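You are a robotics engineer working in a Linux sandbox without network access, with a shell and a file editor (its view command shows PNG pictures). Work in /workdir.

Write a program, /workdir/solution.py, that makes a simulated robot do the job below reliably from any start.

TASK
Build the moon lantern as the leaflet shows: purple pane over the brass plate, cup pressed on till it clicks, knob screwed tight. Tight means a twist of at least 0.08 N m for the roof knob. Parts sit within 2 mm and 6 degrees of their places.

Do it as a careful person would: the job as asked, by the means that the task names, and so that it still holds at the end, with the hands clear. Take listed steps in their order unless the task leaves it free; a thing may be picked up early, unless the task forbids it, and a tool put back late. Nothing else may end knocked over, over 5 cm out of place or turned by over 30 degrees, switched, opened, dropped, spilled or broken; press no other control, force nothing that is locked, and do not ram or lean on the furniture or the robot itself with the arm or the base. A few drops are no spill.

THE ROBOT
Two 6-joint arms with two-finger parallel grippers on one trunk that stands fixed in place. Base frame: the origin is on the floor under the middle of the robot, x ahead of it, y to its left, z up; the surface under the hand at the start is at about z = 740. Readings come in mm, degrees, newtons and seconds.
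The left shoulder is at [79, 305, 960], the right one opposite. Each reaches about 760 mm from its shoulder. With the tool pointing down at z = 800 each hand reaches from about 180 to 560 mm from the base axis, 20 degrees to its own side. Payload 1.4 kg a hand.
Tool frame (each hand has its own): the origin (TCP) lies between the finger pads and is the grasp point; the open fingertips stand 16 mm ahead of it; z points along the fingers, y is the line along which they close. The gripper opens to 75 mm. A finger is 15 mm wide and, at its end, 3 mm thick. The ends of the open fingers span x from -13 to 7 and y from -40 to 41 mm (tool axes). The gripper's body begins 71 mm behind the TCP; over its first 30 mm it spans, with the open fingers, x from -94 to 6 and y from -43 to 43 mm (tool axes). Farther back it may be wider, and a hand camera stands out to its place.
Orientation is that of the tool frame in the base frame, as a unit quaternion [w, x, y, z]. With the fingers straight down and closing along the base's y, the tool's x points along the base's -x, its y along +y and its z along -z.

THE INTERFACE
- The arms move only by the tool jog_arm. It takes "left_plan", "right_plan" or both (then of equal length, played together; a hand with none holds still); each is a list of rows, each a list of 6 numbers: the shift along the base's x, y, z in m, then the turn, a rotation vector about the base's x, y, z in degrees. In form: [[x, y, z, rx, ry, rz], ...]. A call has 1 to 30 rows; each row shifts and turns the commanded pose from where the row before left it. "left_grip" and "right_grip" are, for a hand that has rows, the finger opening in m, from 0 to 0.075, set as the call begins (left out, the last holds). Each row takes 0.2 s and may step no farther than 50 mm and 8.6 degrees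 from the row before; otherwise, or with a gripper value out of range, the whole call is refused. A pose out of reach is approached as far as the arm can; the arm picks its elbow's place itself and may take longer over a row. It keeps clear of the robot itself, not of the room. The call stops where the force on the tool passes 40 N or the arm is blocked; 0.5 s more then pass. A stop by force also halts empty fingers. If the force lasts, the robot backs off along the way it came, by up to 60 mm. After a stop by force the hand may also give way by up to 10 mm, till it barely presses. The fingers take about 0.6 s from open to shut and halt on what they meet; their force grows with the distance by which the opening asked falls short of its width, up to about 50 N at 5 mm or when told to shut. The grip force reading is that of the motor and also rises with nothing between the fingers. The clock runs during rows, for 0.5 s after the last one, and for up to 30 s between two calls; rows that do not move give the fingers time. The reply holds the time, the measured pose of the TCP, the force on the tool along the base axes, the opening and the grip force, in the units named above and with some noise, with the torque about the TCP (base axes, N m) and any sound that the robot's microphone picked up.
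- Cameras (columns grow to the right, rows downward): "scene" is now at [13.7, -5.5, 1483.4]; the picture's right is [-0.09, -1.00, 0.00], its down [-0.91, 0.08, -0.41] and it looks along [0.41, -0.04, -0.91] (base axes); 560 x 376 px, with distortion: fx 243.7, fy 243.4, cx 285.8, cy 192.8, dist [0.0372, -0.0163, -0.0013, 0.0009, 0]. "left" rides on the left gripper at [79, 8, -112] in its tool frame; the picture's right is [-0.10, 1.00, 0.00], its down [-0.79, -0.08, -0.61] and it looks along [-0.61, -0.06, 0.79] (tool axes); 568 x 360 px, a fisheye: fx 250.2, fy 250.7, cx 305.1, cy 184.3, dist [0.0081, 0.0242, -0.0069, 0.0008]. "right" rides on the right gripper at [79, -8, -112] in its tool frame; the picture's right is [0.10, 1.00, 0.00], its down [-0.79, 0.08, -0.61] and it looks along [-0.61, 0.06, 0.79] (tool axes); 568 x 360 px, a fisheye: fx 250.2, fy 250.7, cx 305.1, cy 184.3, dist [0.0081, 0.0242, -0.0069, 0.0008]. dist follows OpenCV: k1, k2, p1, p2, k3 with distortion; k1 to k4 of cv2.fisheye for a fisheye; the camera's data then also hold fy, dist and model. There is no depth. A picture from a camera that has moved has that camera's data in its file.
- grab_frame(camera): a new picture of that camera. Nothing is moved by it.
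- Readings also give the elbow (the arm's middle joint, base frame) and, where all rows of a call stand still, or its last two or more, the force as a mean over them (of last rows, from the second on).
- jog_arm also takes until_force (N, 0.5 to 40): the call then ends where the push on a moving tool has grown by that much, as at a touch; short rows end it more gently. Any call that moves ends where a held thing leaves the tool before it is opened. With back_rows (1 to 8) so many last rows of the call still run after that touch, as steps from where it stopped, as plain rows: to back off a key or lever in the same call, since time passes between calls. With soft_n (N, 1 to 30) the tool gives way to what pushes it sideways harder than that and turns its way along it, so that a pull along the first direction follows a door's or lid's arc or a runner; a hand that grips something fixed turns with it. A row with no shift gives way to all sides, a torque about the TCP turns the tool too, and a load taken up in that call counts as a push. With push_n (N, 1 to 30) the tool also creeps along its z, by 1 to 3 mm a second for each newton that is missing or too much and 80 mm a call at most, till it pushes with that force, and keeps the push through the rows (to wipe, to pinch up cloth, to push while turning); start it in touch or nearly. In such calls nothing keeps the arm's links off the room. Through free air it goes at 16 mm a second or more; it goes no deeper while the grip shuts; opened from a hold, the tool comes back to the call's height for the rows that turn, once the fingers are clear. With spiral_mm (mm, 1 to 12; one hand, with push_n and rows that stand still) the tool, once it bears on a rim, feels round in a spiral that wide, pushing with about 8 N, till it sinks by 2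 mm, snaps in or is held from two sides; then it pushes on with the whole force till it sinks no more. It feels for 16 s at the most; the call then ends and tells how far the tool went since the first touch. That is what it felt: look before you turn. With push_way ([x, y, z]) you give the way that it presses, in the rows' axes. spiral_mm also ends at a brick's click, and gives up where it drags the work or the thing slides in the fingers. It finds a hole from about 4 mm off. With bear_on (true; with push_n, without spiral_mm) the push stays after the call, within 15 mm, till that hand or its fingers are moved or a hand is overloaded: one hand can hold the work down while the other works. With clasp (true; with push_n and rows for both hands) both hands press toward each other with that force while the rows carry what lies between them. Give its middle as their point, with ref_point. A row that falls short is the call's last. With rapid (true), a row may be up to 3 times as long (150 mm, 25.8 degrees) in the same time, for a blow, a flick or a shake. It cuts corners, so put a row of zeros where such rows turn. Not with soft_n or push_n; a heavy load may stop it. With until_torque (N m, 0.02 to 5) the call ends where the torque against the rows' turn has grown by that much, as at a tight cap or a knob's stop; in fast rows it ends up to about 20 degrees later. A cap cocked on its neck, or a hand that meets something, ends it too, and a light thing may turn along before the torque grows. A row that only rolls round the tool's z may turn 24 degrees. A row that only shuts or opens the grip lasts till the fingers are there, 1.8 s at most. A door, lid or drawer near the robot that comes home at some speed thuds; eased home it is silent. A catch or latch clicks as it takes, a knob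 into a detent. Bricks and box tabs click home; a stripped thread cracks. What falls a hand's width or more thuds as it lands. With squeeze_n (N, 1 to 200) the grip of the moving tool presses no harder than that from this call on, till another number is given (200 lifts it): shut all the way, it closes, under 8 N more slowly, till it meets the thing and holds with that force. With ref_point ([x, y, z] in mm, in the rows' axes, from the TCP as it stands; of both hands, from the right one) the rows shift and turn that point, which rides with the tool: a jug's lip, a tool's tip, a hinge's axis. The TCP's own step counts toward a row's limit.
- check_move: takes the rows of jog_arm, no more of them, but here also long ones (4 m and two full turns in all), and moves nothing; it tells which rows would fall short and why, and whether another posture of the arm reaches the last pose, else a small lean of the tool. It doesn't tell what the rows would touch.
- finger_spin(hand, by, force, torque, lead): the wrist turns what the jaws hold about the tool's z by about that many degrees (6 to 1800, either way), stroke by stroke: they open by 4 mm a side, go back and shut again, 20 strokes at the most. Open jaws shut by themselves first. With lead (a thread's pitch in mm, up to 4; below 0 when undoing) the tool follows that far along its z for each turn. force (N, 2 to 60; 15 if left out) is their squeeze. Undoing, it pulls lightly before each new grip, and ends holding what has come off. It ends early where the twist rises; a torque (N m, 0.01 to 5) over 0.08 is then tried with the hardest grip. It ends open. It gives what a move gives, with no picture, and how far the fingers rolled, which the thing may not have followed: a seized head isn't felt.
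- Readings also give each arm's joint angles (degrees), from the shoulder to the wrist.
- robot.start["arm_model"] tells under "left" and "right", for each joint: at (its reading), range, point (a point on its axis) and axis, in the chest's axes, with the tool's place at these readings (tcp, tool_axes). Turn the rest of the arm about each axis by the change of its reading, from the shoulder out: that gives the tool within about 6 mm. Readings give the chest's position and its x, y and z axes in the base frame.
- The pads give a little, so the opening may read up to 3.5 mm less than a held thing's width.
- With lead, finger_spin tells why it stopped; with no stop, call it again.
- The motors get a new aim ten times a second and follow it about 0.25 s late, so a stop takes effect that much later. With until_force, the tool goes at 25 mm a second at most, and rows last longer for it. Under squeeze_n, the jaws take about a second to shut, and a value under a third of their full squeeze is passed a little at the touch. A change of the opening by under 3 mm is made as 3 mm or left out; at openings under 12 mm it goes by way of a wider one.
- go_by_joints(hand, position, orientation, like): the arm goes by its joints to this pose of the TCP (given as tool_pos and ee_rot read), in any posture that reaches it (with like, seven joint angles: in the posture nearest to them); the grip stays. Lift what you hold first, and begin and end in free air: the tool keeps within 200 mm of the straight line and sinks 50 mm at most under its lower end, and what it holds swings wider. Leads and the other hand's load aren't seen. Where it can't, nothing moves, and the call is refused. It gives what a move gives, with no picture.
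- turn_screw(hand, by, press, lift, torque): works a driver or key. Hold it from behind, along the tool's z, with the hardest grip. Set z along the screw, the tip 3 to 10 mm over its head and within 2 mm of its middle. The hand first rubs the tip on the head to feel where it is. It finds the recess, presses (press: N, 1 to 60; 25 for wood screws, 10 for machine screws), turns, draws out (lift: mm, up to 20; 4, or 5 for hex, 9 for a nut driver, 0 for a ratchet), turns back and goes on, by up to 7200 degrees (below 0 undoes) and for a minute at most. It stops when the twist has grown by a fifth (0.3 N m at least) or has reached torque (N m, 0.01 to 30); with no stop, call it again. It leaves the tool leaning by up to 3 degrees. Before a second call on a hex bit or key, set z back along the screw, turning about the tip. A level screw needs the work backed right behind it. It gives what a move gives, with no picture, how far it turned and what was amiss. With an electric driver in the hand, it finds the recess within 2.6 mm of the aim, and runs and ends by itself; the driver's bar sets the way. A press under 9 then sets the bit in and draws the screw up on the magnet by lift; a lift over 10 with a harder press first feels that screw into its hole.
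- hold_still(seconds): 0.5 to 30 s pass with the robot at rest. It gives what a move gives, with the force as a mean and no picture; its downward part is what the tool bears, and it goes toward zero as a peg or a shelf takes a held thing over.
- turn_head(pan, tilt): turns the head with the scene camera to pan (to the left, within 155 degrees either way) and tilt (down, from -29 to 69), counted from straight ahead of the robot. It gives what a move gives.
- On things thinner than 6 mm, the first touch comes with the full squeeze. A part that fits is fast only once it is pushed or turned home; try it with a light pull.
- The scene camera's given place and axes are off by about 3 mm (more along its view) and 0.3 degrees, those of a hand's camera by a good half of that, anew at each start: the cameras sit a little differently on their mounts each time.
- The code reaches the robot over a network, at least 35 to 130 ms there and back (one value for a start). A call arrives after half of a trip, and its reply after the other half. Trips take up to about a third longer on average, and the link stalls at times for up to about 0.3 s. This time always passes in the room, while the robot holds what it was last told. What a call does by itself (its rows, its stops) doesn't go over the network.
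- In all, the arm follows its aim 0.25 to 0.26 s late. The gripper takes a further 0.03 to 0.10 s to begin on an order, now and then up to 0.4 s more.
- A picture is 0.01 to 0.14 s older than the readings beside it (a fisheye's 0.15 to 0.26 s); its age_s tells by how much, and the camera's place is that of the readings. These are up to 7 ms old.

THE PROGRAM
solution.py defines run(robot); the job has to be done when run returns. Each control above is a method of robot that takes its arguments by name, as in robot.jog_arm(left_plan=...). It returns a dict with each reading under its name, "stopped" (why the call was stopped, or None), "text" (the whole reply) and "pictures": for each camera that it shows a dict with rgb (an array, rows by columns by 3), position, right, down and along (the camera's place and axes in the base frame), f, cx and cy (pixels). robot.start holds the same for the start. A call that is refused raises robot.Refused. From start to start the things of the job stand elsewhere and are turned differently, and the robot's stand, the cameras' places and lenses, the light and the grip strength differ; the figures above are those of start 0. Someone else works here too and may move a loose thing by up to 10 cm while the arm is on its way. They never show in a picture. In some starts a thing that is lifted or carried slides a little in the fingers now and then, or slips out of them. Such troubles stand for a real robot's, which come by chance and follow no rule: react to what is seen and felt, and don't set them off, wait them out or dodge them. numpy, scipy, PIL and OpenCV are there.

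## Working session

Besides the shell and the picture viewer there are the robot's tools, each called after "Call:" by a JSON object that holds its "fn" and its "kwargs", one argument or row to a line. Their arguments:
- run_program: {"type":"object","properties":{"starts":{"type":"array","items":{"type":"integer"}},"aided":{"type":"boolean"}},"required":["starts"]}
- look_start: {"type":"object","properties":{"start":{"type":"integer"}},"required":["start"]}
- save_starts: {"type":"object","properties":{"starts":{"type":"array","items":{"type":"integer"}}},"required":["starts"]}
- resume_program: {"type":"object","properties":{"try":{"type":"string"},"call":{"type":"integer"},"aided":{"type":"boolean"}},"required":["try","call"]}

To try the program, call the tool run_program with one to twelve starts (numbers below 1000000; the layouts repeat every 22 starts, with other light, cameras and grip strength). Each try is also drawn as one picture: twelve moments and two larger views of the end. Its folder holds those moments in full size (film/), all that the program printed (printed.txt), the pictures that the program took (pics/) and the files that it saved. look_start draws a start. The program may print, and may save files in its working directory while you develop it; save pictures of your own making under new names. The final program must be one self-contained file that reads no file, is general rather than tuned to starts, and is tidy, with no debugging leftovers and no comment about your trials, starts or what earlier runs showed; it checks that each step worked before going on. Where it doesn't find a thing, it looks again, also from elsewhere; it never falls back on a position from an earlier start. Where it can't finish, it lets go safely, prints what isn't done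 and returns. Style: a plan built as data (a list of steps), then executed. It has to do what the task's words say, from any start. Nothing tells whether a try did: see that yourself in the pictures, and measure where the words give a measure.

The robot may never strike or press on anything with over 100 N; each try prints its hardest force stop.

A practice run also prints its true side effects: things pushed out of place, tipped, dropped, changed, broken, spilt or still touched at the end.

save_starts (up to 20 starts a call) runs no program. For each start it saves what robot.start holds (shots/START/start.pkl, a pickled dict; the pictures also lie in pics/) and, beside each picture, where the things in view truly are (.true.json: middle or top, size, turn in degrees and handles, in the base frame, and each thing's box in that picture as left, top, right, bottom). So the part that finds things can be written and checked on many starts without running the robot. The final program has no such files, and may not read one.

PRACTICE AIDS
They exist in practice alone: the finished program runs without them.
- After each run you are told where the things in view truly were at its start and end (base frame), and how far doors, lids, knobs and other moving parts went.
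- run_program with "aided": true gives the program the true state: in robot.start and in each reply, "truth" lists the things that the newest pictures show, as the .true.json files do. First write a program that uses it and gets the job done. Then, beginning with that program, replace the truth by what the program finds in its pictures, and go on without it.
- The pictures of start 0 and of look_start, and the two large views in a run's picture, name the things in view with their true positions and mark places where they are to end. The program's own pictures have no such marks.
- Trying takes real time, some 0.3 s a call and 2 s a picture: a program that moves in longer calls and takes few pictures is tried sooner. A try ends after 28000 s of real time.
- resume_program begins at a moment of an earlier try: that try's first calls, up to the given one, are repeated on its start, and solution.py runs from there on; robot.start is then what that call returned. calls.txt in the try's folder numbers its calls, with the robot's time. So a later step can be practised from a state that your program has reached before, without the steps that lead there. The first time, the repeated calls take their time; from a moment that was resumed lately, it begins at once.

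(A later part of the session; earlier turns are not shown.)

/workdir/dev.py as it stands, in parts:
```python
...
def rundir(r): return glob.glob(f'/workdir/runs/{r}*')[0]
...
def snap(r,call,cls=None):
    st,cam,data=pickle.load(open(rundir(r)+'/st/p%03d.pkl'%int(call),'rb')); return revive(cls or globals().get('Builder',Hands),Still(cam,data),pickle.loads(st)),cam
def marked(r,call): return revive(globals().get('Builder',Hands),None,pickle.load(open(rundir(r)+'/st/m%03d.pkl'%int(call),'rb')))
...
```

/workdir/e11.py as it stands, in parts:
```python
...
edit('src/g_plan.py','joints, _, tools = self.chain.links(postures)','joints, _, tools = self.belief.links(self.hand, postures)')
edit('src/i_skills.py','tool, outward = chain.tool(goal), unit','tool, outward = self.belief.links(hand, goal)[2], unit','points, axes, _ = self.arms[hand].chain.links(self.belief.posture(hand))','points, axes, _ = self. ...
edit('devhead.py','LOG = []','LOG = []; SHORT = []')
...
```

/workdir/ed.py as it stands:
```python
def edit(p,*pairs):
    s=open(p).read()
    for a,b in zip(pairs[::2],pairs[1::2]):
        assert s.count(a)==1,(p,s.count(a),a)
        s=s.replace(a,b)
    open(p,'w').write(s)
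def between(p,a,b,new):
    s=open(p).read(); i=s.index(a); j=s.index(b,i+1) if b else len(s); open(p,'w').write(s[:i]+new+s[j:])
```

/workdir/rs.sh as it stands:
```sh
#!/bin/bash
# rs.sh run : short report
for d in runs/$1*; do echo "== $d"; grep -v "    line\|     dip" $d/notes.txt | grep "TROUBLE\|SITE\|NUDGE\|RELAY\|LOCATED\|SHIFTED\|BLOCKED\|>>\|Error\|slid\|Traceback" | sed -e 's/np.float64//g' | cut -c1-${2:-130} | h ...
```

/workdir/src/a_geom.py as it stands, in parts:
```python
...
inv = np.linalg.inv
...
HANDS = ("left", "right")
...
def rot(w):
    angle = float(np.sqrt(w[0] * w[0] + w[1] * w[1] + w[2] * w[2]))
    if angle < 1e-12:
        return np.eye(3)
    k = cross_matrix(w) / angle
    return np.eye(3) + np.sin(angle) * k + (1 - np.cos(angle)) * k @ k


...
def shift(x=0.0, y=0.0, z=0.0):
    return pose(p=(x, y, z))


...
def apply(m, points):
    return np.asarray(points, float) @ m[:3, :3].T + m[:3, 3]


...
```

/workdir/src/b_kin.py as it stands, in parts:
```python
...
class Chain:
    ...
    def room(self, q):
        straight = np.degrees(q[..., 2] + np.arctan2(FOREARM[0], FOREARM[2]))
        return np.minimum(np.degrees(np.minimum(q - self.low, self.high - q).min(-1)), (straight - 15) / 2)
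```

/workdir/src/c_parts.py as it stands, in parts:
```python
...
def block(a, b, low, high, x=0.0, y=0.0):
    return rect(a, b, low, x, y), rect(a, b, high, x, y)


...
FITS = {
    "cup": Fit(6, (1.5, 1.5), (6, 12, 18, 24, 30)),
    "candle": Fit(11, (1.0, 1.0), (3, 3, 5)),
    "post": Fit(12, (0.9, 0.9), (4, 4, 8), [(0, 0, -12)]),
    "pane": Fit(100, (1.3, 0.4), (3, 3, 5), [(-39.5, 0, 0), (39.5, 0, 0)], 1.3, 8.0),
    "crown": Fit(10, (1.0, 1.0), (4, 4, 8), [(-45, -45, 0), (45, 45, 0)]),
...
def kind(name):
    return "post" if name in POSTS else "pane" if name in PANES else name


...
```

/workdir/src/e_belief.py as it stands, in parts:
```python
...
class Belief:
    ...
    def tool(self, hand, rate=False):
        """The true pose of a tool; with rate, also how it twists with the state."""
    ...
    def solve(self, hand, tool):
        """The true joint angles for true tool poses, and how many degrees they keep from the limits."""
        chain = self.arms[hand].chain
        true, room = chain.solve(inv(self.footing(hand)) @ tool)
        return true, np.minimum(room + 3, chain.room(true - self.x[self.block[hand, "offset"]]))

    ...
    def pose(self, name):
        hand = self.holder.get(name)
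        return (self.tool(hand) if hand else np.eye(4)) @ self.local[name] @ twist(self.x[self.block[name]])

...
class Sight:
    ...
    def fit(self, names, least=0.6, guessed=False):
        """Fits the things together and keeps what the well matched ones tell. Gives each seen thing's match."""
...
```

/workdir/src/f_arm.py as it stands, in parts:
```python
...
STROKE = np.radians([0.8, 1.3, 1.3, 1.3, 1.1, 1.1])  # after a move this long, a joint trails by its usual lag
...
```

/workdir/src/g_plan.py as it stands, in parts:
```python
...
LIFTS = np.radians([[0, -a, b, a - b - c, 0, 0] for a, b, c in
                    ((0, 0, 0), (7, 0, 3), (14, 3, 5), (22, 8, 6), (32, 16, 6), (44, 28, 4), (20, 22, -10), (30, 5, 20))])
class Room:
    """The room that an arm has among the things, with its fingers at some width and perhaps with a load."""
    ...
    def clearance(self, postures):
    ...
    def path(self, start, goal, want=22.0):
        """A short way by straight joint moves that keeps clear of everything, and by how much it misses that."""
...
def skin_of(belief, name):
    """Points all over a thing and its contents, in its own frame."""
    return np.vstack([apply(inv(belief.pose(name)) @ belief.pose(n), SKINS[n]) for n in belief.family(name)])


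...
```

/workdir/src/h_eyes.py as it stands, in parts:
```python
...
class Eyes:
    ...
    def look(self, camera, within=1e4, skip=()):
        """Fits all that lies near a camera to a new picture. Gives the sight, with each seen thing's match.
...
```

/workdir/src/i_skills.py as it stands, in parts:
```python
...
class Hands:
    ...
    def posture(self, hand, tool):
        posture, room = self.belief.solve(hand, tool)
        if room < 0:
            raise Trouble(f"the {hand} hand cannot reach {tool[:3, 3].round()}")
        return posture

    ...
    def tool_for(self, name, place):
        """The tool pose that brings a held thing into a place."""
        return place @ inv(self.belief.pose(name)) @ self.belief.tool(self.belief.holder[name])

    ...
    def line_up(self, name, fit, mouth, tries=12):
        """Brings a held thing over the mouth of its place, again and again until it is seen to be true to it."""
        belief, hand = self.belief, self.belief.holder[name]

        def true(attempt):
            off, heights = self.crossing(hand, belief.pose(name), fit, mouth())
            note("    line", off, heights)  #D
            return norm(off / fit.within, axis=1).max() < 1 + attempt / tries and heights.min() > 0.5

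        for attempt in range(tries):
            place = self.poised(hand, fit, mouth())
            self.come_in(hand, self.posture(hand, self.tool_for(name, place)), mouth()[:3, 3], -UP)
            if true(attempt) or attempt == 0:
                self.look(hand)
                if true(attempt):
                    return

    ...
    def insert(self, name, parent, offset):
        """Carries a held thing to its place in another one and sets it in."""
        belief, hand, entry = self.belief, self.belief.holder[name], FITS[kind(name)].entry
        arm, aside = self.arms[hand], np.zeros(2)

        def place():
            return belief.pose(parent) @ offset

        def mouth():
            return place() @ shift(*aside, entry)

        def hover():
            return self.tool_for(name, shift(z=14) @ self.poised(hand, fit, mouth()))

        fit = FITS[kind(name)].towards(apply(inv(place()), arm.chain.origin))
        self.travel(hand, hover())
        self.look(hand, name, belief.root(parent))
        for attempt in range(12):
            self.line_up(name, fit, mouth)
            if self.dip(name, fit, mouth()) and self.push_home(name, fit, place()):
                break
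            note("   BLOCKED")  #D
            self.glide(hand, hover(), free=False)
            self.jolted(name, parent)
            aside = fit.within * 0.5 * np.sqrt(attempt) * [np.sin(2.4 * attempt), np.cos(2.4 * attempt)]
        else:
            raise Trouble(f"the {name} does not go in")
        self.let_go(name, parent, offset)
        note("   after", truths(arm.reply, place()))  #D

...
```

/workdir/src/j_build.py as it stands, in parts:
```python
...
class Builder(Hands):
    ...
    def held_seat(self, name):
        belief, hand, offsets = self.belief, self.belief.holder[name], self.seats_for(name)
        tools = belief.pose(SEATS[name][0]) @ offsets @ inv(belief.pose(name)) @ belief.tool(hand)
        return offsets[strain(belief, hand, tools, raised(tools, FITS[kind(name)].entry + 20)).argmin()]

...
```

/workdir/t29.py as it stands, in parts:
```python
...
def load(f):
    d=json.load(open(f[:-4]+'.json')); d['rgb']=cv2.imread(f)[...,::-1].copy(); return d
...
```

Call:
{"fn": "run_program", "kwargs": {
  "starts": [1,2,3,4,5,6],
  "aided": true
}}

```text
start 1: the program ran to its end; ended at 1163 s after 555 calls; force stops 0; side effects: ml post0 is still touched; picture: runs/030_start1/film.png
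truly, at the start (base frame, mm): lantern base middle [458.0, -39.0, 754.0], turned -173.0 degrees; battery candle middle [303.0, 327.0, 771.0], turned 126.0 degrees; grooved post middle [459.0, 320.0, 809.0], turned -67.0 degrees; grooved post middle [482.0, 264.0, 809.0], turned 23.0 degrees; grooved post middle [506.0, 209.0, 809.0], turned -67.0 degrees; grooved post middle [529.0, 154.0, 809.0], turned 23.0 degrees; lantern pane middle [407.0, -357.0, 797.0], turned -100.0 degrees; lantern pane middle [296.0, -337.0, 797.0], turned -100.0 degrees; lantern pane middle [462.0, -367.0, 797.0], turned -100.0 degrees; lantern pane middle [352.0, -347.0, 797.0], turned -100.0 degrees; lantern crown middle [332.0, 173.0, 746.0], turned -97.0 degrees; lantern roof middle [395.0, -195.0, 773.0], turned 83.0 degrees; candle cup middle [318.0, -54.0, 750.0], turned 15.0 degrees; roof knob middle [400.0, 403.0, 754.0], turned -4.0 degrees; pane holder middle [381.0, -353.0, 752.0], turned -100.0 degrees; post holder middle [494.0, 237.0, 750.0], turned -67.0 degrees
truly, at the end (base frame, mm): lantern base middle [344.0, -17.0, 754.0], turned 172.0 degrees; battery candle middle [345.0, -17.0, 802.0], turned 51.0 degrees; grooved post middle [310.0, 34.0, 851.0], turned -97.0 degrees; grooved post middle [482.0, 264.0, 809.0], turned 23.0 degrees; grooved post middle [506.0, 209.0, 809.0], turned -67.0 degrees; grooved post middle [529.0, 154.0, 809.0], turned 23.0 degrees; lantern pane middle [407.0, -357.0, 797.0], turned -100.0 degrees; lantern pane middle [296.0, -337.0, 797.0], turned -100.0 degrees; lantern pane middle [462.0, -367.0, 797.0], turned -100.0 degrees; lantern pane middle [352.0, -347.0, 797.0], turned -100.0 degrees; lantern crown middle [332.0,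 173.0, 746.0], turned -97.0 degrees; lantern roof middle [395.0, -195.0, 773.0], turned 83.0 degrees; candle cup middle [344.0, -17.0, 772.0], turned -3.0 degrees; roof knob middle [400.0, 403.0, 754.0], turned -4.0 degrees; post holder middle [494.0, 237.0, 750.0], turned -67.0 degrees; leaflet middle [720.0, 13.0, 873.0], turned -88.0 degrees
raise_post post: the post 1 does not go in
raise_post post: the post 1 does not go in
raise_post post: the post 1 does not go in
raise_post post: the post 1 does not go in
undone 13

start 2: the program ran to its end; ended at 1089 s after 518 calls; force stops 0; side effects: ml post0 is still touched; picture: runs/030_start2/film.png
truly, at the start (base frame, mm): lantern base middle [347.0, -39.0, 754.0], turned 171.0 degrees; battery candle middle [272.0, 364.0, 771.0], turned 82.0 degrees; grooved post middle [358.0, 305.0, 809.0], turned -90.0 degrees; grooved post middle [358.0, 245.0, 809.0], turned 0.0 degrees; grooved post middle [358.0, 185.0, 809.0], turned -90.0 degrees; grooved post middle [358.0, 125.0, 809.0], turned 0.0 degrees; lantern pane middle [420.0, -378.0, 797.0], turned -88.0 degrees; lantern pane middle [308.0, -382.0, 797.0], turned -88.0 degrees; lantern pane middle [476.0, -376.0, 797.0], turned -88.0 degrees; lantern pane middle [364.0, -380.0, 797.0], turned -88.0 degrees; lantern crown middle [223.0, 154.0, 746.0], turned -111.0 degrees; lantern roof middle [246.0, -227.0, 773.0], turned -32.0 degrees; candle cup middle [423.0, -218.0, 750.0], turned -39.0 degrees; roof knob middle [341.0, 389.0, 754.0], turned -4.0 degrees; post holder middle [358.0, 215.0, 750.0], turned -90.0 degrees; pane holder middle [394.0, -379.0, 752.0], turned -88.0 degrees
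truly, at the end (base frame, mm): lantern base middle [348.0, -37.0, 754.0], turned 170.0 degrees; battery candle middle [348.0, -37.0, 802.0], turned -35.0 degrees; grooved post middle [319.0, 12.0, 851.0], turned -101.0 degrees; grooved post middle [358.0, 245.0, 809.0], turned 0.0 degrees; grooved post middle [358.0, 185.0, 809.0], turned -90.0 degrees; grooved post middle [358.0, 125.0, 809.0], turned 0.0 degrees; lantern pane middle [420.0, -378.0, 797.0], turned -88.0 degrees; lantern pane middle [308.0, -382.0, 797.0], turned -88.0 degrees; lantern pane middle [476.0, -376.0, 797.0], turned -88.0 degrees; lantern pane middle [364.0, -380.0, 797.0], turned -88.0 degrees; lantern crown middle [223.0, 154.0, 746.0], turned -111.0 degrees; lantern roof middle [246.0, -227.0, 773.0], turned -32.0 degrees; candle cup middle [348.0, -37.0, 772.0], turned -22.0 degrees; post holder middle [358.0, 215.0, 750.0], turned -90.0 degrees; leaflet middle [676.0, -74.0, 873.0], turned -85.0 degrees; pane holder middle [394.0, -379.0, 752.0], turned -88.0 degrees
mount candle: the left hand has no free way to [352. -36. 837.]
raise_post post: the post 1 does not go in
raise_post post: the post 1 does not go in
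raise_post post: the post 1 does not go in
raise_post post: the post 1 does not go in
undone 13

start 3: the program ran to its end; ended at 1397 s after 654 calls; force stops 0; side effects: ml post1 is still touched; picture: runs/030_start3/film.png
truly, at the start (base frame, mm): lantern base middle [540.0, 86.0, 754.0], turned 179.0 degrees; battery candle middle [567.0, 241.0, 771.0], turned -177.0 degrees; grooved post middle [467.0, 409.0, 809.0], turned -91.0 degrees; grooved post middle [465.0, 349.0, 809.0], turned -1.0 degrees; grooved post middle [464.0, 289.0, 809.0], turned -91.0 degrees; grooved post middle [463.0, 229.0, 809.0], turned -1.0 degrees; lantern pane middle [431.0, -274.0, 797.0], turned -88.0 degrees; lantern pane middle [319.0, -277.0, 797.0], turned -88.0 degrees; lantern pane middle [487.0, -272.0, 797.0], turned -88.0 degrees; lantern pane middle [375.0, -275.0, 797.0], turned -88.0 degrees; lantern crown middle [350.0, 185.0, 746.0], turned -94.0 degrees; lantern roof middle [481.0, -99.0, 773.0], turned 78.0 degrees; candle cup middle [319.0, 13.0, 750.0], turned 9.0 degrees; roof knob middle [306.0, 418.0, 754.0], turned -100.0 degrees; pane holder middle [405.0, -274.0, 752.0], turned -88.0 degrees; post holder middle [465.0, 319.0, 750.0], turned -91.0 degrees
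truly, at the end (base frame, mm): lantern base middle [315.0, -20.0, 754.0], turned 179.0 degrees; battery candle middle [315.0, -20.0, 802.0], turned 91.0 degrees; grooved post middle [359.0, -66.0, 811.0], turned 89.0 degrees; grooved post middle [276.0, 25.0, 851.0], turned -92.0 degrees; lantern pane middle [431.0, -274.0, 797.0], turned -88.0 degrees; lantern pane middle [319.0, -277.0, 797.0], turned -88.0 degrees; lantern pane middle [487.0, -272.0, 797.0], turned -88.0 degrees; lantern pane middle [375.0, -275.0, 797.0], turned -88.0 degrees; lantern crown middle [350.0, 185.0, 746.0], turned -94.0 degrees; lantern roof middle [481.0, -99.0, 773.0], turned 78.0 degrees; candle cup middle [315.0, -20.0, 772.0], turned 35.0 degrees; pane holder middle [405.0, -274.0, 752.0], turned -88.0 degrees; leaflet middle [729.0, 75.0, 873.0], turned -87.0 degrees
raise_post post: the post 2 does not go in
raise_post post: the post 2 does not go in
raise_post post: the post 2 does not go in
raise_post post: the post 2 does not go in
undone 12

start 4: the program ran to its end; ended at 194 s after 94 calls; force stops 0; side effects: none; picture: runs/030_start4/film.png
truly, at the start (base frame, mm): lantern base middle [438.0, -22.0, 754.0], turned 171.0 degrees; battery candle middle [456.0, 436.0, 771.0], turned -174.0 degrees; grooved post middle [561.0, 261.0, 809.0], turned -90.0 degrees; grooved post middle [561.0, 201.0, 809.0], turned 0.0 degrees; grooved post middle [561.0, 141.0, 809.0], turned -90.0 degrees; grooved post middle [561.0, 81.0, 809.0], turned 0.0 degrees; lantern pane middle [528.0, -384.0, 797.0], turned -65.0 degrees; lantern pane middle [427.0, -431.0, 797.0], turned -65.0 degrees; lantern pane middle [579.0, -361.0, 797.0], turned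 -65.0 degrees; lantern pane middle [478.0, -408.0, 797.0], turned -65.0 degrees; lantern crown middle [399.0, 214.0, 746.0], turned -172.0 degrees; lantern roof middle [357.0, -221.0, 773.0], turned 101.0 degrees; candle cup middle [558.0, -97.0, 750.0], turned -15.0 degrees; roof knob middle [395.0, 367.0, 754.0], turned -95.0 degrees; pane holder middle [505.0, -395.0, 752.0], turned -65.0 degrees; post holder middle [561.0, 171.0, 750.0], turned -90.0 degrees
truly, at the end (base frame, mm): lantern base middle [327.0, 2.0, 754.0], turned -174.0 degrees; battery candle middle [327.0, 3.0, 802.0], turned 132.0 degrees; grooved post middle [561.0, 261.0, 809.0], turned -90.0 degrees; grooved post middle [561.0, 201.0, 809.0], turned 0.0 degrees; grooved post middle [561.0, 141.0, 809.0], turned -90.0 degrees; grooved post middle [561.0, 81.0, 809.0], turned 0.0 degrees; lantern pane middle [528.0, -384.0, 797.0], turned -65.0 degrees; lantern pane middle [427.0, -431.0, 797.0], turned -65.0 degrees; lantern pane middle [579.0, -361.0, 797.0], turned -65.0 degrees; lantern pane middle [478.0, -408.0, 797.0], turned -65.0 degrees; lantern crown middle [399.0, 214.0, 746.0], turned -172.0 degrees; lantern roof middle [357.0, -221.0, 773.0], turned 101.0 degrees; candle cup middle [327.0, 2.0, 772.0], turned 9.0 degrees; roof knob middle [395.0, 367.0, 754.0], turned -95.0 degrees; post holder middle [561.0, 171.0, 750.0], turned -90.0 degrees; leaflet middle [760.0, -80.0, 873.0], turned -85.0 degrees
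raise_post post: the left arm was held up (None)
raise_post post: the left hand cannot reach [586. 243. 936.]
raise_post post: the left hand cannot reach [586. 243. 937.]
raise_post post: the left hand cannot reach [586. 243. 937.]
undone 13

start 5: the program ran to its end; ended at 1306 s after 588 calls; force stops 0; side effects: ml post0 is still touched; picture: runs/030_start5/film.png
truly, at the start (base frame, mm): lantern base middle [534.0, 98.0, 754.0], turned 167.0 degrees; battery candle middle [340.0, 394.0, 771.0], turned 120.0 degrees; grooved post middle [614.0, 472.0, 809.0], turned -91.0 degrees; grooved post middle [613.0, 412.0, 809.0], turned -1.0 degrees; grooved post middle [612.0, 352.0, 809.0], turned -91.0 degrees; grooved post middle [611.0, 292.0, 809.0], turned -1.0 degrees; lantern pane middle [537.0, -253.0, 797.0], turned -89.0 degrees; lantern pane middle [425.0, -254.0, 797.0], turned -89.0 degrees; lantern pane middle [593.0, -252.0, 797.0], turned -89.0 degrees; lantern pane middle [481.0, -253.0, 797.0], turned -89.0 degrees; lantern crown middle [427.0, 264.0, 746.0], turned -80.0 degrees; lantern roof middle [482.0, -105.0, 773.0], turned -93.0 degrees; candle cup middle [381.0, 74.0, 750.0], turned -76.0 degrees; roof knob middle [497.0, 563.0, 754.0], turned -29.0 degrees; pane holder middle [511.0, -253.0, 752.0], turned -89.0 degrees; post holder middle [613.0, 382.0, 750.0], turned -91.0 degrees
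truly, at the end (base frame, mm): lantern base middle [388.0, -4.0, 754.0], turned -163.0 degrees; battery candle middle [389.0, -4.0, 802.0], turned 62.0 degrees; grooved post middle [425.0, 49.0, 856.0], turned -163.0 degrees; grooved post middle [579.0, 294.0, 809.0], turned -10.0 degrees; lantern pane middle [537.0, -253.0, 797.0], turned -89.0 degrees; lantern pane middle [425.0, -254.0, 797.0], turned -89.0 degrees; lantern pane middle [593.0, -252.0, 797.0], turned -89.0 degrees; lantern pane middle [481.0, -253.0, 797.0], turned -89.0 degrees; lantern crown middle [427.0, 264.0, 746.0], turned -80.0 degrees; lantern roof middle [375.0, -484.0, 773.0], turned -120.0 degrees; candle cup middle [388.0, -4.0, 772.0], turned -47.0 degrees; pane holder middle [511.0, -253.0, 752.0], turned -89.0 degrees; leaflet middle [781.0, 172.0, 873.0], turned -86.0 degrees; post holder middle [593.0, 382.0, 750.0], turned -100.0 degrees
raise_post post: the post 1 does not go in
raise_post post: the post 1 does not go in
raise_post post: the post 1 does not go in
raise_post post: the post 1 does not go in
undone 13

start 6: the program ran to its end; ended at 1285 s after 571 calls; force stops 0; side effects: ml post0 is still touched; picture: runs/030_start6/film.png
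truly, at the start (base frame, mm): lantern base middle [486.0, 122.0, 754.0], turned 61.0 degrees; battery candle middle [359.0, 499.0, 771.0], turned 10.0 degrees; grooved post middle [550.0, 503.0, 809.0], turned -87.0 degrees; grooved post middle [553.0, 443.0, 809.0], turned 3.0 degrees; grooved post middle [556.0, 383.0, 809.0], turned -87.0 degrees; grooved post middle [560.0, 323.0, 809.0], turned 3.0 degrees; lantern pane middle [466.0, -198.0, 797.0], turned -70.0 degrees; lantern pane middle [361.0, -236.0, 797.0], turned -70.0 degrees; lantern pane middle [519.0, -179.0, 797.0], turned -70.0 degrees; lantern pane middle [413.0, -217.0, 797.0], turned -70.0 degrees; lantern crown middle [372.0, 373.0, 746.0], turned 24.0 degrees; lantern roof middle [312.0, 149.0, 773.0], turned -164.0 degrees; candle cup middle [316.0, -36.0, 750.0], turned 4.0 degrees; roof knob middle [332.0, 588.0, 754.0], turned 5.0 degrees; pane holder middle [442.0, -207.0, 752.0], turned -70.0 degrees; post holder middle [555.0, 413.0, 750.0], turned -87.0 degrees
truly, at the end (base frame, mm): lantern base middle [349.0, -61.0, 754.0], turned 16.0 degrees; battery candle middle [349.0, -60.0, 802.0], turned -60.0 degrees; grooved post middle [385.0, -8.0, 856.0], turned -164.0 degrees; lantern pane middle [466.0, -198.0, 797.0], turned -70.0 degrees; lantern pane middle [361.0, -236.0, 797.0], turned -70.0 degrees; lantern pane middle [519.0, -179.0, 797.0], turned -70.0 degrees; lantern pane middle [413.0, -217.0, 797.0], turned -70.0 degrees; lantern roof middle [312.0, 149.0, 773.0], turned -164.0 degrees; candle cup middle [349.0, -61.0, 772.0], turned -1.0 degrees; roof knob middle [332.0, 588.0, 754.0], turned 5.0 degrees; pane holder middle [442.0, -207.0, 752.0], turned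 -70.0 degrees; leaflet middle [781.0, 116.0, 873.0], turned -97.0 degrees
raise_post post: the post 1 does not go in
raise_post post: the post 1 does not go in
raise_post post: the post 1 does not go in
raise_post post: the post 1 does not go in
undone 13
```

```bash
cd /workdir; awk '/MARK mount candle/,/TROUBLE/' runs/030_start1/notes.txt | cut -c1-170 | head -36
```

```text
[88] ==== MARK mount candle cpu 18
[88] PLAN post 1 1.3 left 10.0
[88] travel left [446.0,315.0,902.0] 3 0
[90] pick post 1 [-2.6,2.3,0.3]
[93]   at [1.0,-1.7,-0.9]
[95]   width 19.2
[97] travel left [310.0,35.0,863.0] 2 0
[100]     line [[-1.6,1.7]] [5.4]
[101]     line [[-1.8,2.1]] [5.3]
[102]     line [[-0.1,1.7]] [4.9]
[103]     line [[-0.9,-0.0]] [2.9]
[104]     line [[-1.0,-0.2]] [2.7]
[105]      dip [[-1.4,0.1]] [-2.8]
[106]      dip [[-1.3,0.2]] [-6.7]
[107]    press 4 [-5.1,-6.4,13.0,-2.2,1.7,0.0] base(344,-17,754/172/0) post(304,38,823/-98/4)
[108]    press 4 [-5.8,-6.1,12.7,-2.2,1.8,0.0] base(344,-17,754/172/0) post(304,38,823/-98/4)
[109]    press 8 [-6.0,-6.1,12.4,-2.2,1.8,0.0] base(344,-17,754/172/0) post(304,38,823/-98/4)
[109]    BLOCKED
[111]     line [[-0.7,1.2]] [4.6]
[112]     line [[-0.8,1.2]] [4.4]
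[113]     line [[-0.0,0.8]] [5.4]
[114]     line [[0.2,0.5]] [5.4]
[115]      dip [[0.0,0.5]] [-3.1]
[116]    press 4 [-5.1,-7.3,13.2,-2.3,1.6,-0.2] base(344,-17,754/172/0) post(303,38,823/-98/3)
[117]    press 4 [-5.4,-7.6,12.7,-2.4,1.6,-0.2] base(344,-17,754/172/0) post(303,38,823/-98/3)
[118]    press 8 [-5.9,-7.6,12.3,-2.4,1.7,-0.2] base(344,-17,754/172/0) post(303,38,823/-98/3)
[118]    BLOCKED
[120]     line [[0.3,1.1]] [5.3]
[121]     line [[0.3,0.6]] [5.1]
[122]      dip [[0.9,0.1]] [-1.9]
[123]      dip [[0.2,0.4]] [-5.7]
[124]    press 4 [-3.4,-5.6,12.7,-2.5,1.6,0.1] base(344,-17,754/172/0) post(305,36,823/-98/3)
[125]    press 4 [-3.8,-5.5,12.5,-2.5,1.6,0.2] base(344,-17,754/172/0) post(305,36,823/-98/3)
[126]    press 8 [-3.9,-5.6,12.2,-2.5,1.7,0.1] base(344,-17,754/172/0) post(305,36,823/-98/3)
[126]    BLOCKED
[128]     line [[-0.2,0.1]] [5.1]
```

```bash
cd /workdir && python - <<'E'
from ed import *
edit('src/i_skills.py','return place() @ shift(*aside, entry)','return place() @ shift(*aside, fit.entry + fit.tips[0, 2])',
'''        belief, hand, entry = self.belief, self.belief.holder[name], FITS[kind(name)].entry
        arm, aside''','''        belief, hand = self.belief, self.belief.holder[name]
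        arm, aside''')
E
./rs.sh 030 150 9 | grep -v BLOCKED; awk '/MARK mount candle/,/RECOVER/' runs/030_start4/notes.txt | cut -c1-170 | head -16; awk '/MARK site/,/RECOVER/' runs/030_start2/notes.txt | cut -c1-170 | head -16
```

```text
== runs/030_start1
[34]    >> jog_arm ['heard: snap']
[38] SITE 45.14 23.3 [345.0,-10.0,740.0] 172.4
[88] ==== MARK mount candle cpu 18
== runs/030_start2
[36]    >> jog_arm ['heard: snap']
[40] SITE 18.58 18.58 [347.2,-38.6,740.1] 171.23
[50] TROUBLE the left hand has no free way to [352. -36. 837.] 
[69] ==== MARK mount candle cpu 18
== runs/030_start3
[58]    >> jog_arm ['heard: snap']
[62] SITE 238.23 19.72 [315.0,-30.0,740.0] 178.69
[195] ==== MARK raise_post post cpu 31
== runs/030_start4
[39]    >> jog_arm ['heard: snap']
[43] SITE 25.31 20.18 [330.0,10.0,740.0] -173.69
[49]      SHIFTED post rack 0.45 0.8
[91] TROUBLE the left arm was held up (None) 
[92] TROUBLE the left hand cannot reach [586. 243. 936.] 
[93] TROUBLE the left hand cannot reach [586. 243. 937.] 
[94] TROUBLE the left hand cannot reach [586. 243. 937.] 
[90] ==== MARK mount candle cpu 20
== runs/030_start5
[36]    >> jog_arm ['heard: snap']
[40] SITE 264.09 47.95 [390.0,-10.0,740.0] -163.13
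[40] RELAY roof 3.27 right [376.0,-492.0,740.0] beat inf
[87]      SHIFTED post rack 0.58 0.8
[109] NUDGE post rack 5.72 [2.3,-44.9,-0.0,0.0,-0.0,-11.1]
[123]   slid [-4.3,20.6,-0.0,-0.0,-0.0,2.7]
[109] ==== MARK mount candle cpu 25
== runs/030_start6
[54]    >> jog_arm ['heard: snap']
[58] SITE 38.84 23.25 [345.0,-70.0,740.0] 15.75
[115] ==== MARK mount candle cpu 23
[90] ==== MARK mount candle cpu 20
[90] PLAN post 1 1.98 left 10.0
[90] travel left [561.0,249.0,903.0] 2 0
[91] TROUBLE the left arm was held up (None) 
[92] TROUBLE the left hand cannot reach [586. 243. 936.] 
[93] TROUBLE the left hand cannot reach [586. 243. 937.] 
[94] TROUBLE the left hand cannot reach [586. 243. 937.] 
[40] ==== MARK site base cpu 15
[40] PLAN candle 1.22 left 10.0
[40] travel right [130.0,-560.0,1000.0] 2 0
[41] travel left [265.0,355.0,837.0] 1 0
[43] pick candle [-0.8,1.5,-3.9]
[46]   at [-1.2,-0.7,-0.2]
[48]   width 35.7
[50] travel left [352.0,-36.0,837.0] 3 14.2
[50] TROUBLE the left hand has no free way to [352. -36. 837.] 
[51] travel left [340.0,260.0,950.0] 2 0
[54] RECOVER {'pane rack': np.float64(0.79), 'post rack': np.float64(0.78), 'roof': np.float64(0.95), 'base': np.float64(0.84), 'crown': np.float64(0.93), 'knob': np.floa
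```

```bash
cd /workdir && python - <<'E'
from dev import *
L=pickle.load(open(rundir('030_start4')+'/log.pkl','rb'))
for c,n,kw,r in L[89:92]:
    print(c,n,{k:(len(v) if isinstance(v,list) else v) for k,v in kw.items()},r['time_s'],r['left_tool_pos'],r['left_joint angles'],r['stopped'],[l for l in r['text'].split('\n') if not l.startswith(('left_','right_','chest','head','time'))])
h=marked('030_start4',90); b=h.belief; a=h.arms['left']; print(np.degrees(a.q),np.degrees(a.aim),np.degrees(b.x[b.block['left','offset']]))
rows=np.array(L[90][2]['left_plan']); T=a.chain.tool(a.aim)
for r in rows:
    T=pose(rot(np.radians(r[3:]))@T[:3,:3],T[:3,3]+1000*r[:3]); q,room=a.chain.solve(T); print(T[:3,3].round(),np.degrees(q).round(1),room.round(1))
E
```

```text
Traceback (most recent call last):
  File "<stdin>", line 4, in <module>
KeyError: 'time_s'
```

```bash
cd /workdir && python - <<'E'
from dev import *
for d in sorted(glob.glob('runs/030*')):
    S=pickle.load(open(d+'/short.pkl','rb'))
    for hand in HANDS:
        for tag,sel in (('slow',lambda p:p<.2),('fast',lambda p:p>=.2)):
            R=[s for s in S if s[0]==hand and sel(s[1])]
            if len(R)<5: continue
            sh=np.degrees([s[2] for s in R]); ok=np.array([s[3]>STROKE/2 for s in R]); m=np.ma.array(sh,mask=~ok)
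            print(d[-1],hand[0],tag,'%3d'%len(R),'mean',m.mean(0).data,'sd',m.std(0).data,'fr',R[-1][4])
E
```

```text
1 l slow  98 mean [-0.02  0.01 -0.04 -0.03  0.02 -0.01] sd [0.1  0.16 0.24 0.18 0.12 0.15] fr [0.66 1.08 0.7  0.84 1.1  1.03]
1 l fast  20 mean [-0.17  0.02 -0.03  0.05  0.01  0.11] sd [0.23 0.43 0.62 0.42 0.24 0.44] fr [0.6  1.04 0.66 0.91 1.09 1.01]
1 r slow   5 mean [ 0.03  0.1   0.01 -0.15  0.    0.03] sd [0.15 0.24 0.29 0.1  0.17 0.11] fr [0.93 1.09 1.05 0.89 0.92 1.07]
1 r fast  15 mean [ 0.01 -0.    0.14 -0.09 -0.25  0.3 ] sd [0.39 0.55 0.4  0.35 0.33 0.36] fr [0.95 1.07 1.11 0.89 0.9  1.08]
2 l slow  85 mean [-0.03  0.02 -0.01 -0.01  0.05 -0.02] sd [0.07 0.15 0.22 0.17 0.1  0.12] fr [0.61 0.97 1.11 0.86 0.89 0.71]
2 l fast  21 mean [-0.18 -0.08  0.12 -0.05 -0.4  -0.15] sd [0.2  0.36 0.35 0.32 0.21 0.22] fr [0.6  0.95 1.1  0.93 0.85 0.74]
2 r fast  10 mean [-0.14  0.01 -0.01 -0.12 -0.31 -0.12] sd [0.31 0.28 0.33 0.36 0.26 0.27] fr [0.85 1.04 1.02 0.91 0.89 0.9 ]
3 l slow 125 mean [-0.01  0.03  0.02  0.01  0.03 -0.01] sd [0.11 0.18 0.28 0.24 0.12 0.14] fr [0.96 1.05 0.99 0.97 0.85 0.95]
3 l fast  37 mean [ 0.02 -0.12 -0.2  -0.05 -0.3  -0.  ] sd [0.24 0.54 0.77 0.46 0.39 0.24] fr [0.97 1.08 0.88 0.87 0.81 0.95]
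4 l fast  10 mean [-0.16  0.04 -0.07 -0.12 -0.28  0.02] sd [0.19 0.34 0.6  0.48 0.26 0.3 ] fr [0.78 1.01 0.94 0.99 0.87 1.  ]
4 r slow   8 mean [ 0.05  0.15  0.17 -0.05 -0.01 -0.04] sd [0.07 0.29 0.62 0.26 0.14 0.12] fr [0.93 1.06 1.05 0.98 0.85 0.97]
4 r fast  15 mean [ 0.04 -0.11  0.06 -0.03 -0.4   0.14] sd [0.53 0.85 0.59 0.4  0.28 0.57] fr [0.95 1.08 1.13 0.97 0.84 0.96]
5 l slow 108 mean [-0.    0.04 -0.01  0.01  0.02 -0.02] sd [0.11 0.19 0.25 0.22 0.14 0.15] fr [0.79 1.12 0.99 0.8  0.92 0.93]
5 l fast  38 mean [-0.05 -0.04  0.03 -0.11 -0.15  0.04] sd [0.25 0.58 0.55 0.43 0.24 0.37] fr [0.82 1.11 1.02 0.76 0.9  0.94]
5 r fast  10 mean [-0.09 -0.05 -0.31  0.09 -0.29 -0.05] sd [0.27 0.42 0.47 0.47 0.35 0.24] fr [0.91 1.05 0.91 1.07 0.91 0.94]
6 l slow 113 mean [ 0.    0.02 -0.04  0.01  0.01 -0.01] sd [0.11 0.18 0.28 0.21 0.12 0.14] fr [0.73 1.05 1.02 0.72 0.77 0.85]
6 l fast  33 mean [-0.12 -0.07  0.11 -0.19 -0.31 -0.07] sd [0.34 0.68 0.7  0.39 0.26 0.29] fr [0.6  1.07 1.14 0.87 0.77 0.8 ]
```

```bash
cd /workdir && python - <<'E'
from dev import *
L=pickle.load(open(rundir('030_start4')+'/log.pkl','rb'))
for c,n,kw,r in L[90:92]:
    print(c,n,{k:(len(v) if isinstance(v,list) else v) for k,v in kw.items()},r['time_s'],r['left_tool_pos'],r['left_joint angles'],r['stopped'],[l for l in r['text'].split('\n') if not l.startswith(('left_','right_','chest','head','time'))])
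h=marked('030_start4',90); b=h.belief; a=h.arms['left']; print(np.degrees(a.q),np.degrees(a.aim),np.degrees(b.x[b.block['left','offset']]))
rows=np.array(L[90][2]['left_plan']); T=a.chain.tool(a.aim)
for r in rows:
    T=pose(rot(np.radians(r[3:]))@T[:3,:3],T[:3,3]+1000*r[:3]); q,room=a.chain.solve(T); print(T[:3,3].round(),np.degrees(q).round(1),room.round(1))
E
```

```text
91 jog_arm {'left_plan': 26, 'left_grip': 0.038} 191.1 [588.1, 243.8, 914.9] [4.4, 59.2, 0.0, 30.4, 81.6, 99.6, 92.8] None ["left joints allow a turn about the tool's z of: [0.0, -20.0]"]
92 jog_arm {'left_plan': 1, 'left_grip': 0.0385} 191.9 [589.6, 243.8, 917.0] [4.4, 59.2, 0.0, 30.0, 81.6, 99.6, 92.8] None ["left joints allow a turn about the tool's z of: [0.0, -20.0]"]
[-48.47  32.88  89.    48.81   0.19  -8.2 ] [-48.49  32.65  89.12  48.64   0.19  -8.3 ] [-0.25  0.2   0.23  2.52 -0.98 -2.05]
[316.   1. 864.] [-48.5  31.6  89.8  49.5   0.2  -8.3] 30.5
[311.   7. 890.] [-48.5  26.9  90.9  51.6   0.2  -8.3] 31.1
[304.  14. 915.] [-48.5  22.2  92.   53.7   0.2  -8.3] 31.6
[297.  22. 938.] [-48.5  17.5  93.   55.7   0.2  -8.3] 32.1
[304.  19. 932.] [-48.1  19.8  91.4  55.7  -0.5  -9. ] 31.3
[320.  23. 933.] [-45.7  22.1  87.9  57.6  -1.  -13.7] 29.6
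[336.  27. 933.] [-43.2  24.5  84.5  59.4  -1.5 -18.4] 27.9
[353.  33. 933.] [-40.7  26.8  81.1  61.2  -2.  -23.1] 26.2
[370.  39. 933.] [-38.3  29.2  77.7  63.   -2.5 -27.8] 24.4
[386.  46. 932.] [-35.8  31.5  74.2  64.9  -3.  -32.5] 22.7
[403.  55. 931.] [-33.4  33.8  70.8  66.7  -3.5 -37.2] 21.0
[419.  65. 930.] [-30.9  36.2  67.4  68.5  -4.  -41.9] 19.3
[435.  75. 928.] [-28.4  38.5  63.9  70.4  -4.6 -46.6] 17.6
[451.  88. 926.] [-26.   40.9  60.5  72.2  -5.1 -51.4] 15.8
[467. 101. 923.] [-23.5  43.2  57.1  74.   -5.6 -56.1] 14.0
[482. 116. 920.] [-21.   45.6  53.7  75.8  -6.1 -60.8] 12.2
[496. 132. 917.] [-18.6  47.9  50.2  77.7  -6.6 -65.5] 10.3
[509. 149. 913.] [-16.1  50.3  46.8  79.5  -7.1 -70.2] 8.5
[521. 167. 909.] [-13.7  52.6  43.4  81.3  -7.6 -74.9] 6.7
[533. 187. 905.] [-11.2  55.   39.9  83.2  -8.1 -79.6] 4.8
[543. 207. 901.] [ -8.7  57.3  36.5  85.   -8.6 -84.3] 3.0
[552. 229. 896.] [ -6.3  59.7  33.1  86.8  -9.1 -89. ] 1.2
[559. 251. 891.] [ -3.8  62.   29.7  88.6  -9.7 -93.7] -0.6
[559. 251. 891.] [ -3.8  62.   29.7  88.6  -9.7 -93.7] -0.6
[559. 251. 891.] [ -3.8  62.   29.7  88.6  -9.7 -93.7] -0.6
[561. 245. 903.] [ -4.2  60.2  30.6  87.7  -8.8 -92.8] 0.3
```

```bash
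cd /workdir && python - <<'E'
from dev import *
L=pickle.load(open(rundir('030_start4')+'/log.pkl','rb'))
for c,n,kw,r in L[90:94]: print(c,r['time_s'],r['left_contact_force'],r['left_ft_torque'],r['left_joint angles'])
print(L[89][3].get('time_s'),L[88][3].get('time_s'))
# highest j4 readings seen so far
best=[]
for d in glob.glob('runs/0[12]*')+glob.glob('runs/030*'):
    try: L=pickle.load(open(d+'/log.pkl','rb'))
    except Exception: continue
    for x in L:
        r=x[-1]
        if isinstance(r,dict):
            for hd in HANDS:
                if hd+'_joint angles' in r and r[hd+'_joint angles'][4]>80.5: best.append((tuple(np.round(r[hd+'_joint angles'])[[4,1,3,5,6]].astype(int).tolist()),d[5:8]+d[-2:],hd[0]))
print(sorted(set(best))[::-1][:40:2])
E
```

```text
91 191.1 [-14.3, 1.9, -3.9] [-0.04, -0.74, -0.03] [4.4, 59.2, 0.0, 30.4, 81.6, 99.6, 92.8]
92 191.9 [-15.5, 2.6, -5.6] [0.0, -0.8, -0.02] [4.4, 59.2, 0.0, 30.0, 81.6, 99.6, 92.8]
93 192.7 [-15.3, 2.0, -6.6] [-0.02, -0.8, -0.04] [4.4, 59.2, 0.0, 30.0, 81.6, 99.6, 92.8]
94 193.5 [-15.0, 1.9, -3.9] [0.01, -0.76, -0.05] [4.4, 59.2, 0.0, 29.9, 81.6, 99.6, 92.8]
None 183.3
[((86, 53, 37, 99, -107), '029t6', 'r'), ((84, 46, 49, 90, -4), '025t0', 'r'), ((84, 40, 65, 104, 110), '029t3', 'l'), ((84, 11, 90, 92, -4), '028t2', 'l'), ((84, 11, 89, 92, -2), '028t3', 'l'), ((84, 10, 90, 93, -2), '030t2', 'l'), ((84, 10, 89, 93, -2), '030t2', 'l'), ((84, 9, 89, 91, -1), '028t3', 'l'), ((83, 60, 36, 90, -43), '029t3', 'r'), ((83, 53, 50, 75, -112), '029t5', 'r'), ((83, 44, 51, 89, 0), '025t0', 'r'), ((83, 43, 52, 90, -25), '025t0', 'r'), ((83, 11, 90, 90, -5), '01023', 'r'), ((83, 11, 89, 92, -3), '028t2', 'l'), ((83, 9, 91, 91, 0), '029t3', 'l'), ((83, 9, 90, 90, -2), '028t1', 'r'), ((83, 8, 90, 90, -2), '030t1', 'r'),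 ((83, 7, 91, 90, -4), '020t0', 'l'), ((83, 7, 91, 90, -4), '013t0', 'l'), ((83, 7, 91, 89, -4), '013t0', 'l')]
```

```bash
cd /workdir && cat > t32.py <<'E'
from dev import *
h,cam=snap('030_start2',50); b=h.belief; h.eyes.look('left',420); hand='left'; name='candle'
load=apply(inv(b.tool(hand))@b.pose(name),skin_of(b,name)); room=Room(b,hand,36,load,[name])
off=h.held_seat(name); tool=h.tool_for(name,shift(z=30)@b.pose('cup')@off); s,g=b.posture(hand),h.posture(hand,tool)
print(np.degrees(s),np.degrees(g),room.clearance(np.array([s,g])))
for e in (s,g): print(room.clearance(e+LIFTS),room.chain.room(e+LIFTS),room.chain.tool(e+LIFTS)[:,[0,2],3].round().tolist())
t=time.time(); w,m=room.path(s,g); print(m,np.degrees(w),time.time()-t)
E
python t32.py
```

```text
[ 17.68   9.69 142.2   21.1   -7.68 -42.92] [-48.73  43.31  78.27  45.76   1.56   4.77] [15.2 19. ]
[ 15.2   14.4   -0.89 -11.46 -24.65 -34.91 -34.88  10.32] [32.8 32.8 29.8 24.8 16.8  4.8 10.8 27.8] [[282.0, 787.0], [284.0, 813.0], [272.0, 827.0], [249.0, 833.0], [212.0, 826.0], [157.0, 799.0], [148.0, 785.0], [293.0, 878.0]]
[19. 30. 30. 30. 30. 30. 30. 30.] [24.76 24.76 26.26 28.76 32.24 30.24 34.24 27.26] [[357.0, 831.0], [354.0, 882.0], [344.0, 918.0], [325.0, 947.0], [297.0, 969.0], [255.0, 973.0], [277.0, 875.0], [339.0, 1022.0]]
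12.702351219007141 [[ 17.68   2.69 142.2   25.1   -7.68 -42.92]
 [-48.73  -0.69 106.27  57.76   1.56   4.77]
 [-48.73  43.31  78.27  45.76   1.56   4.77]] 0.6654284000396729
```

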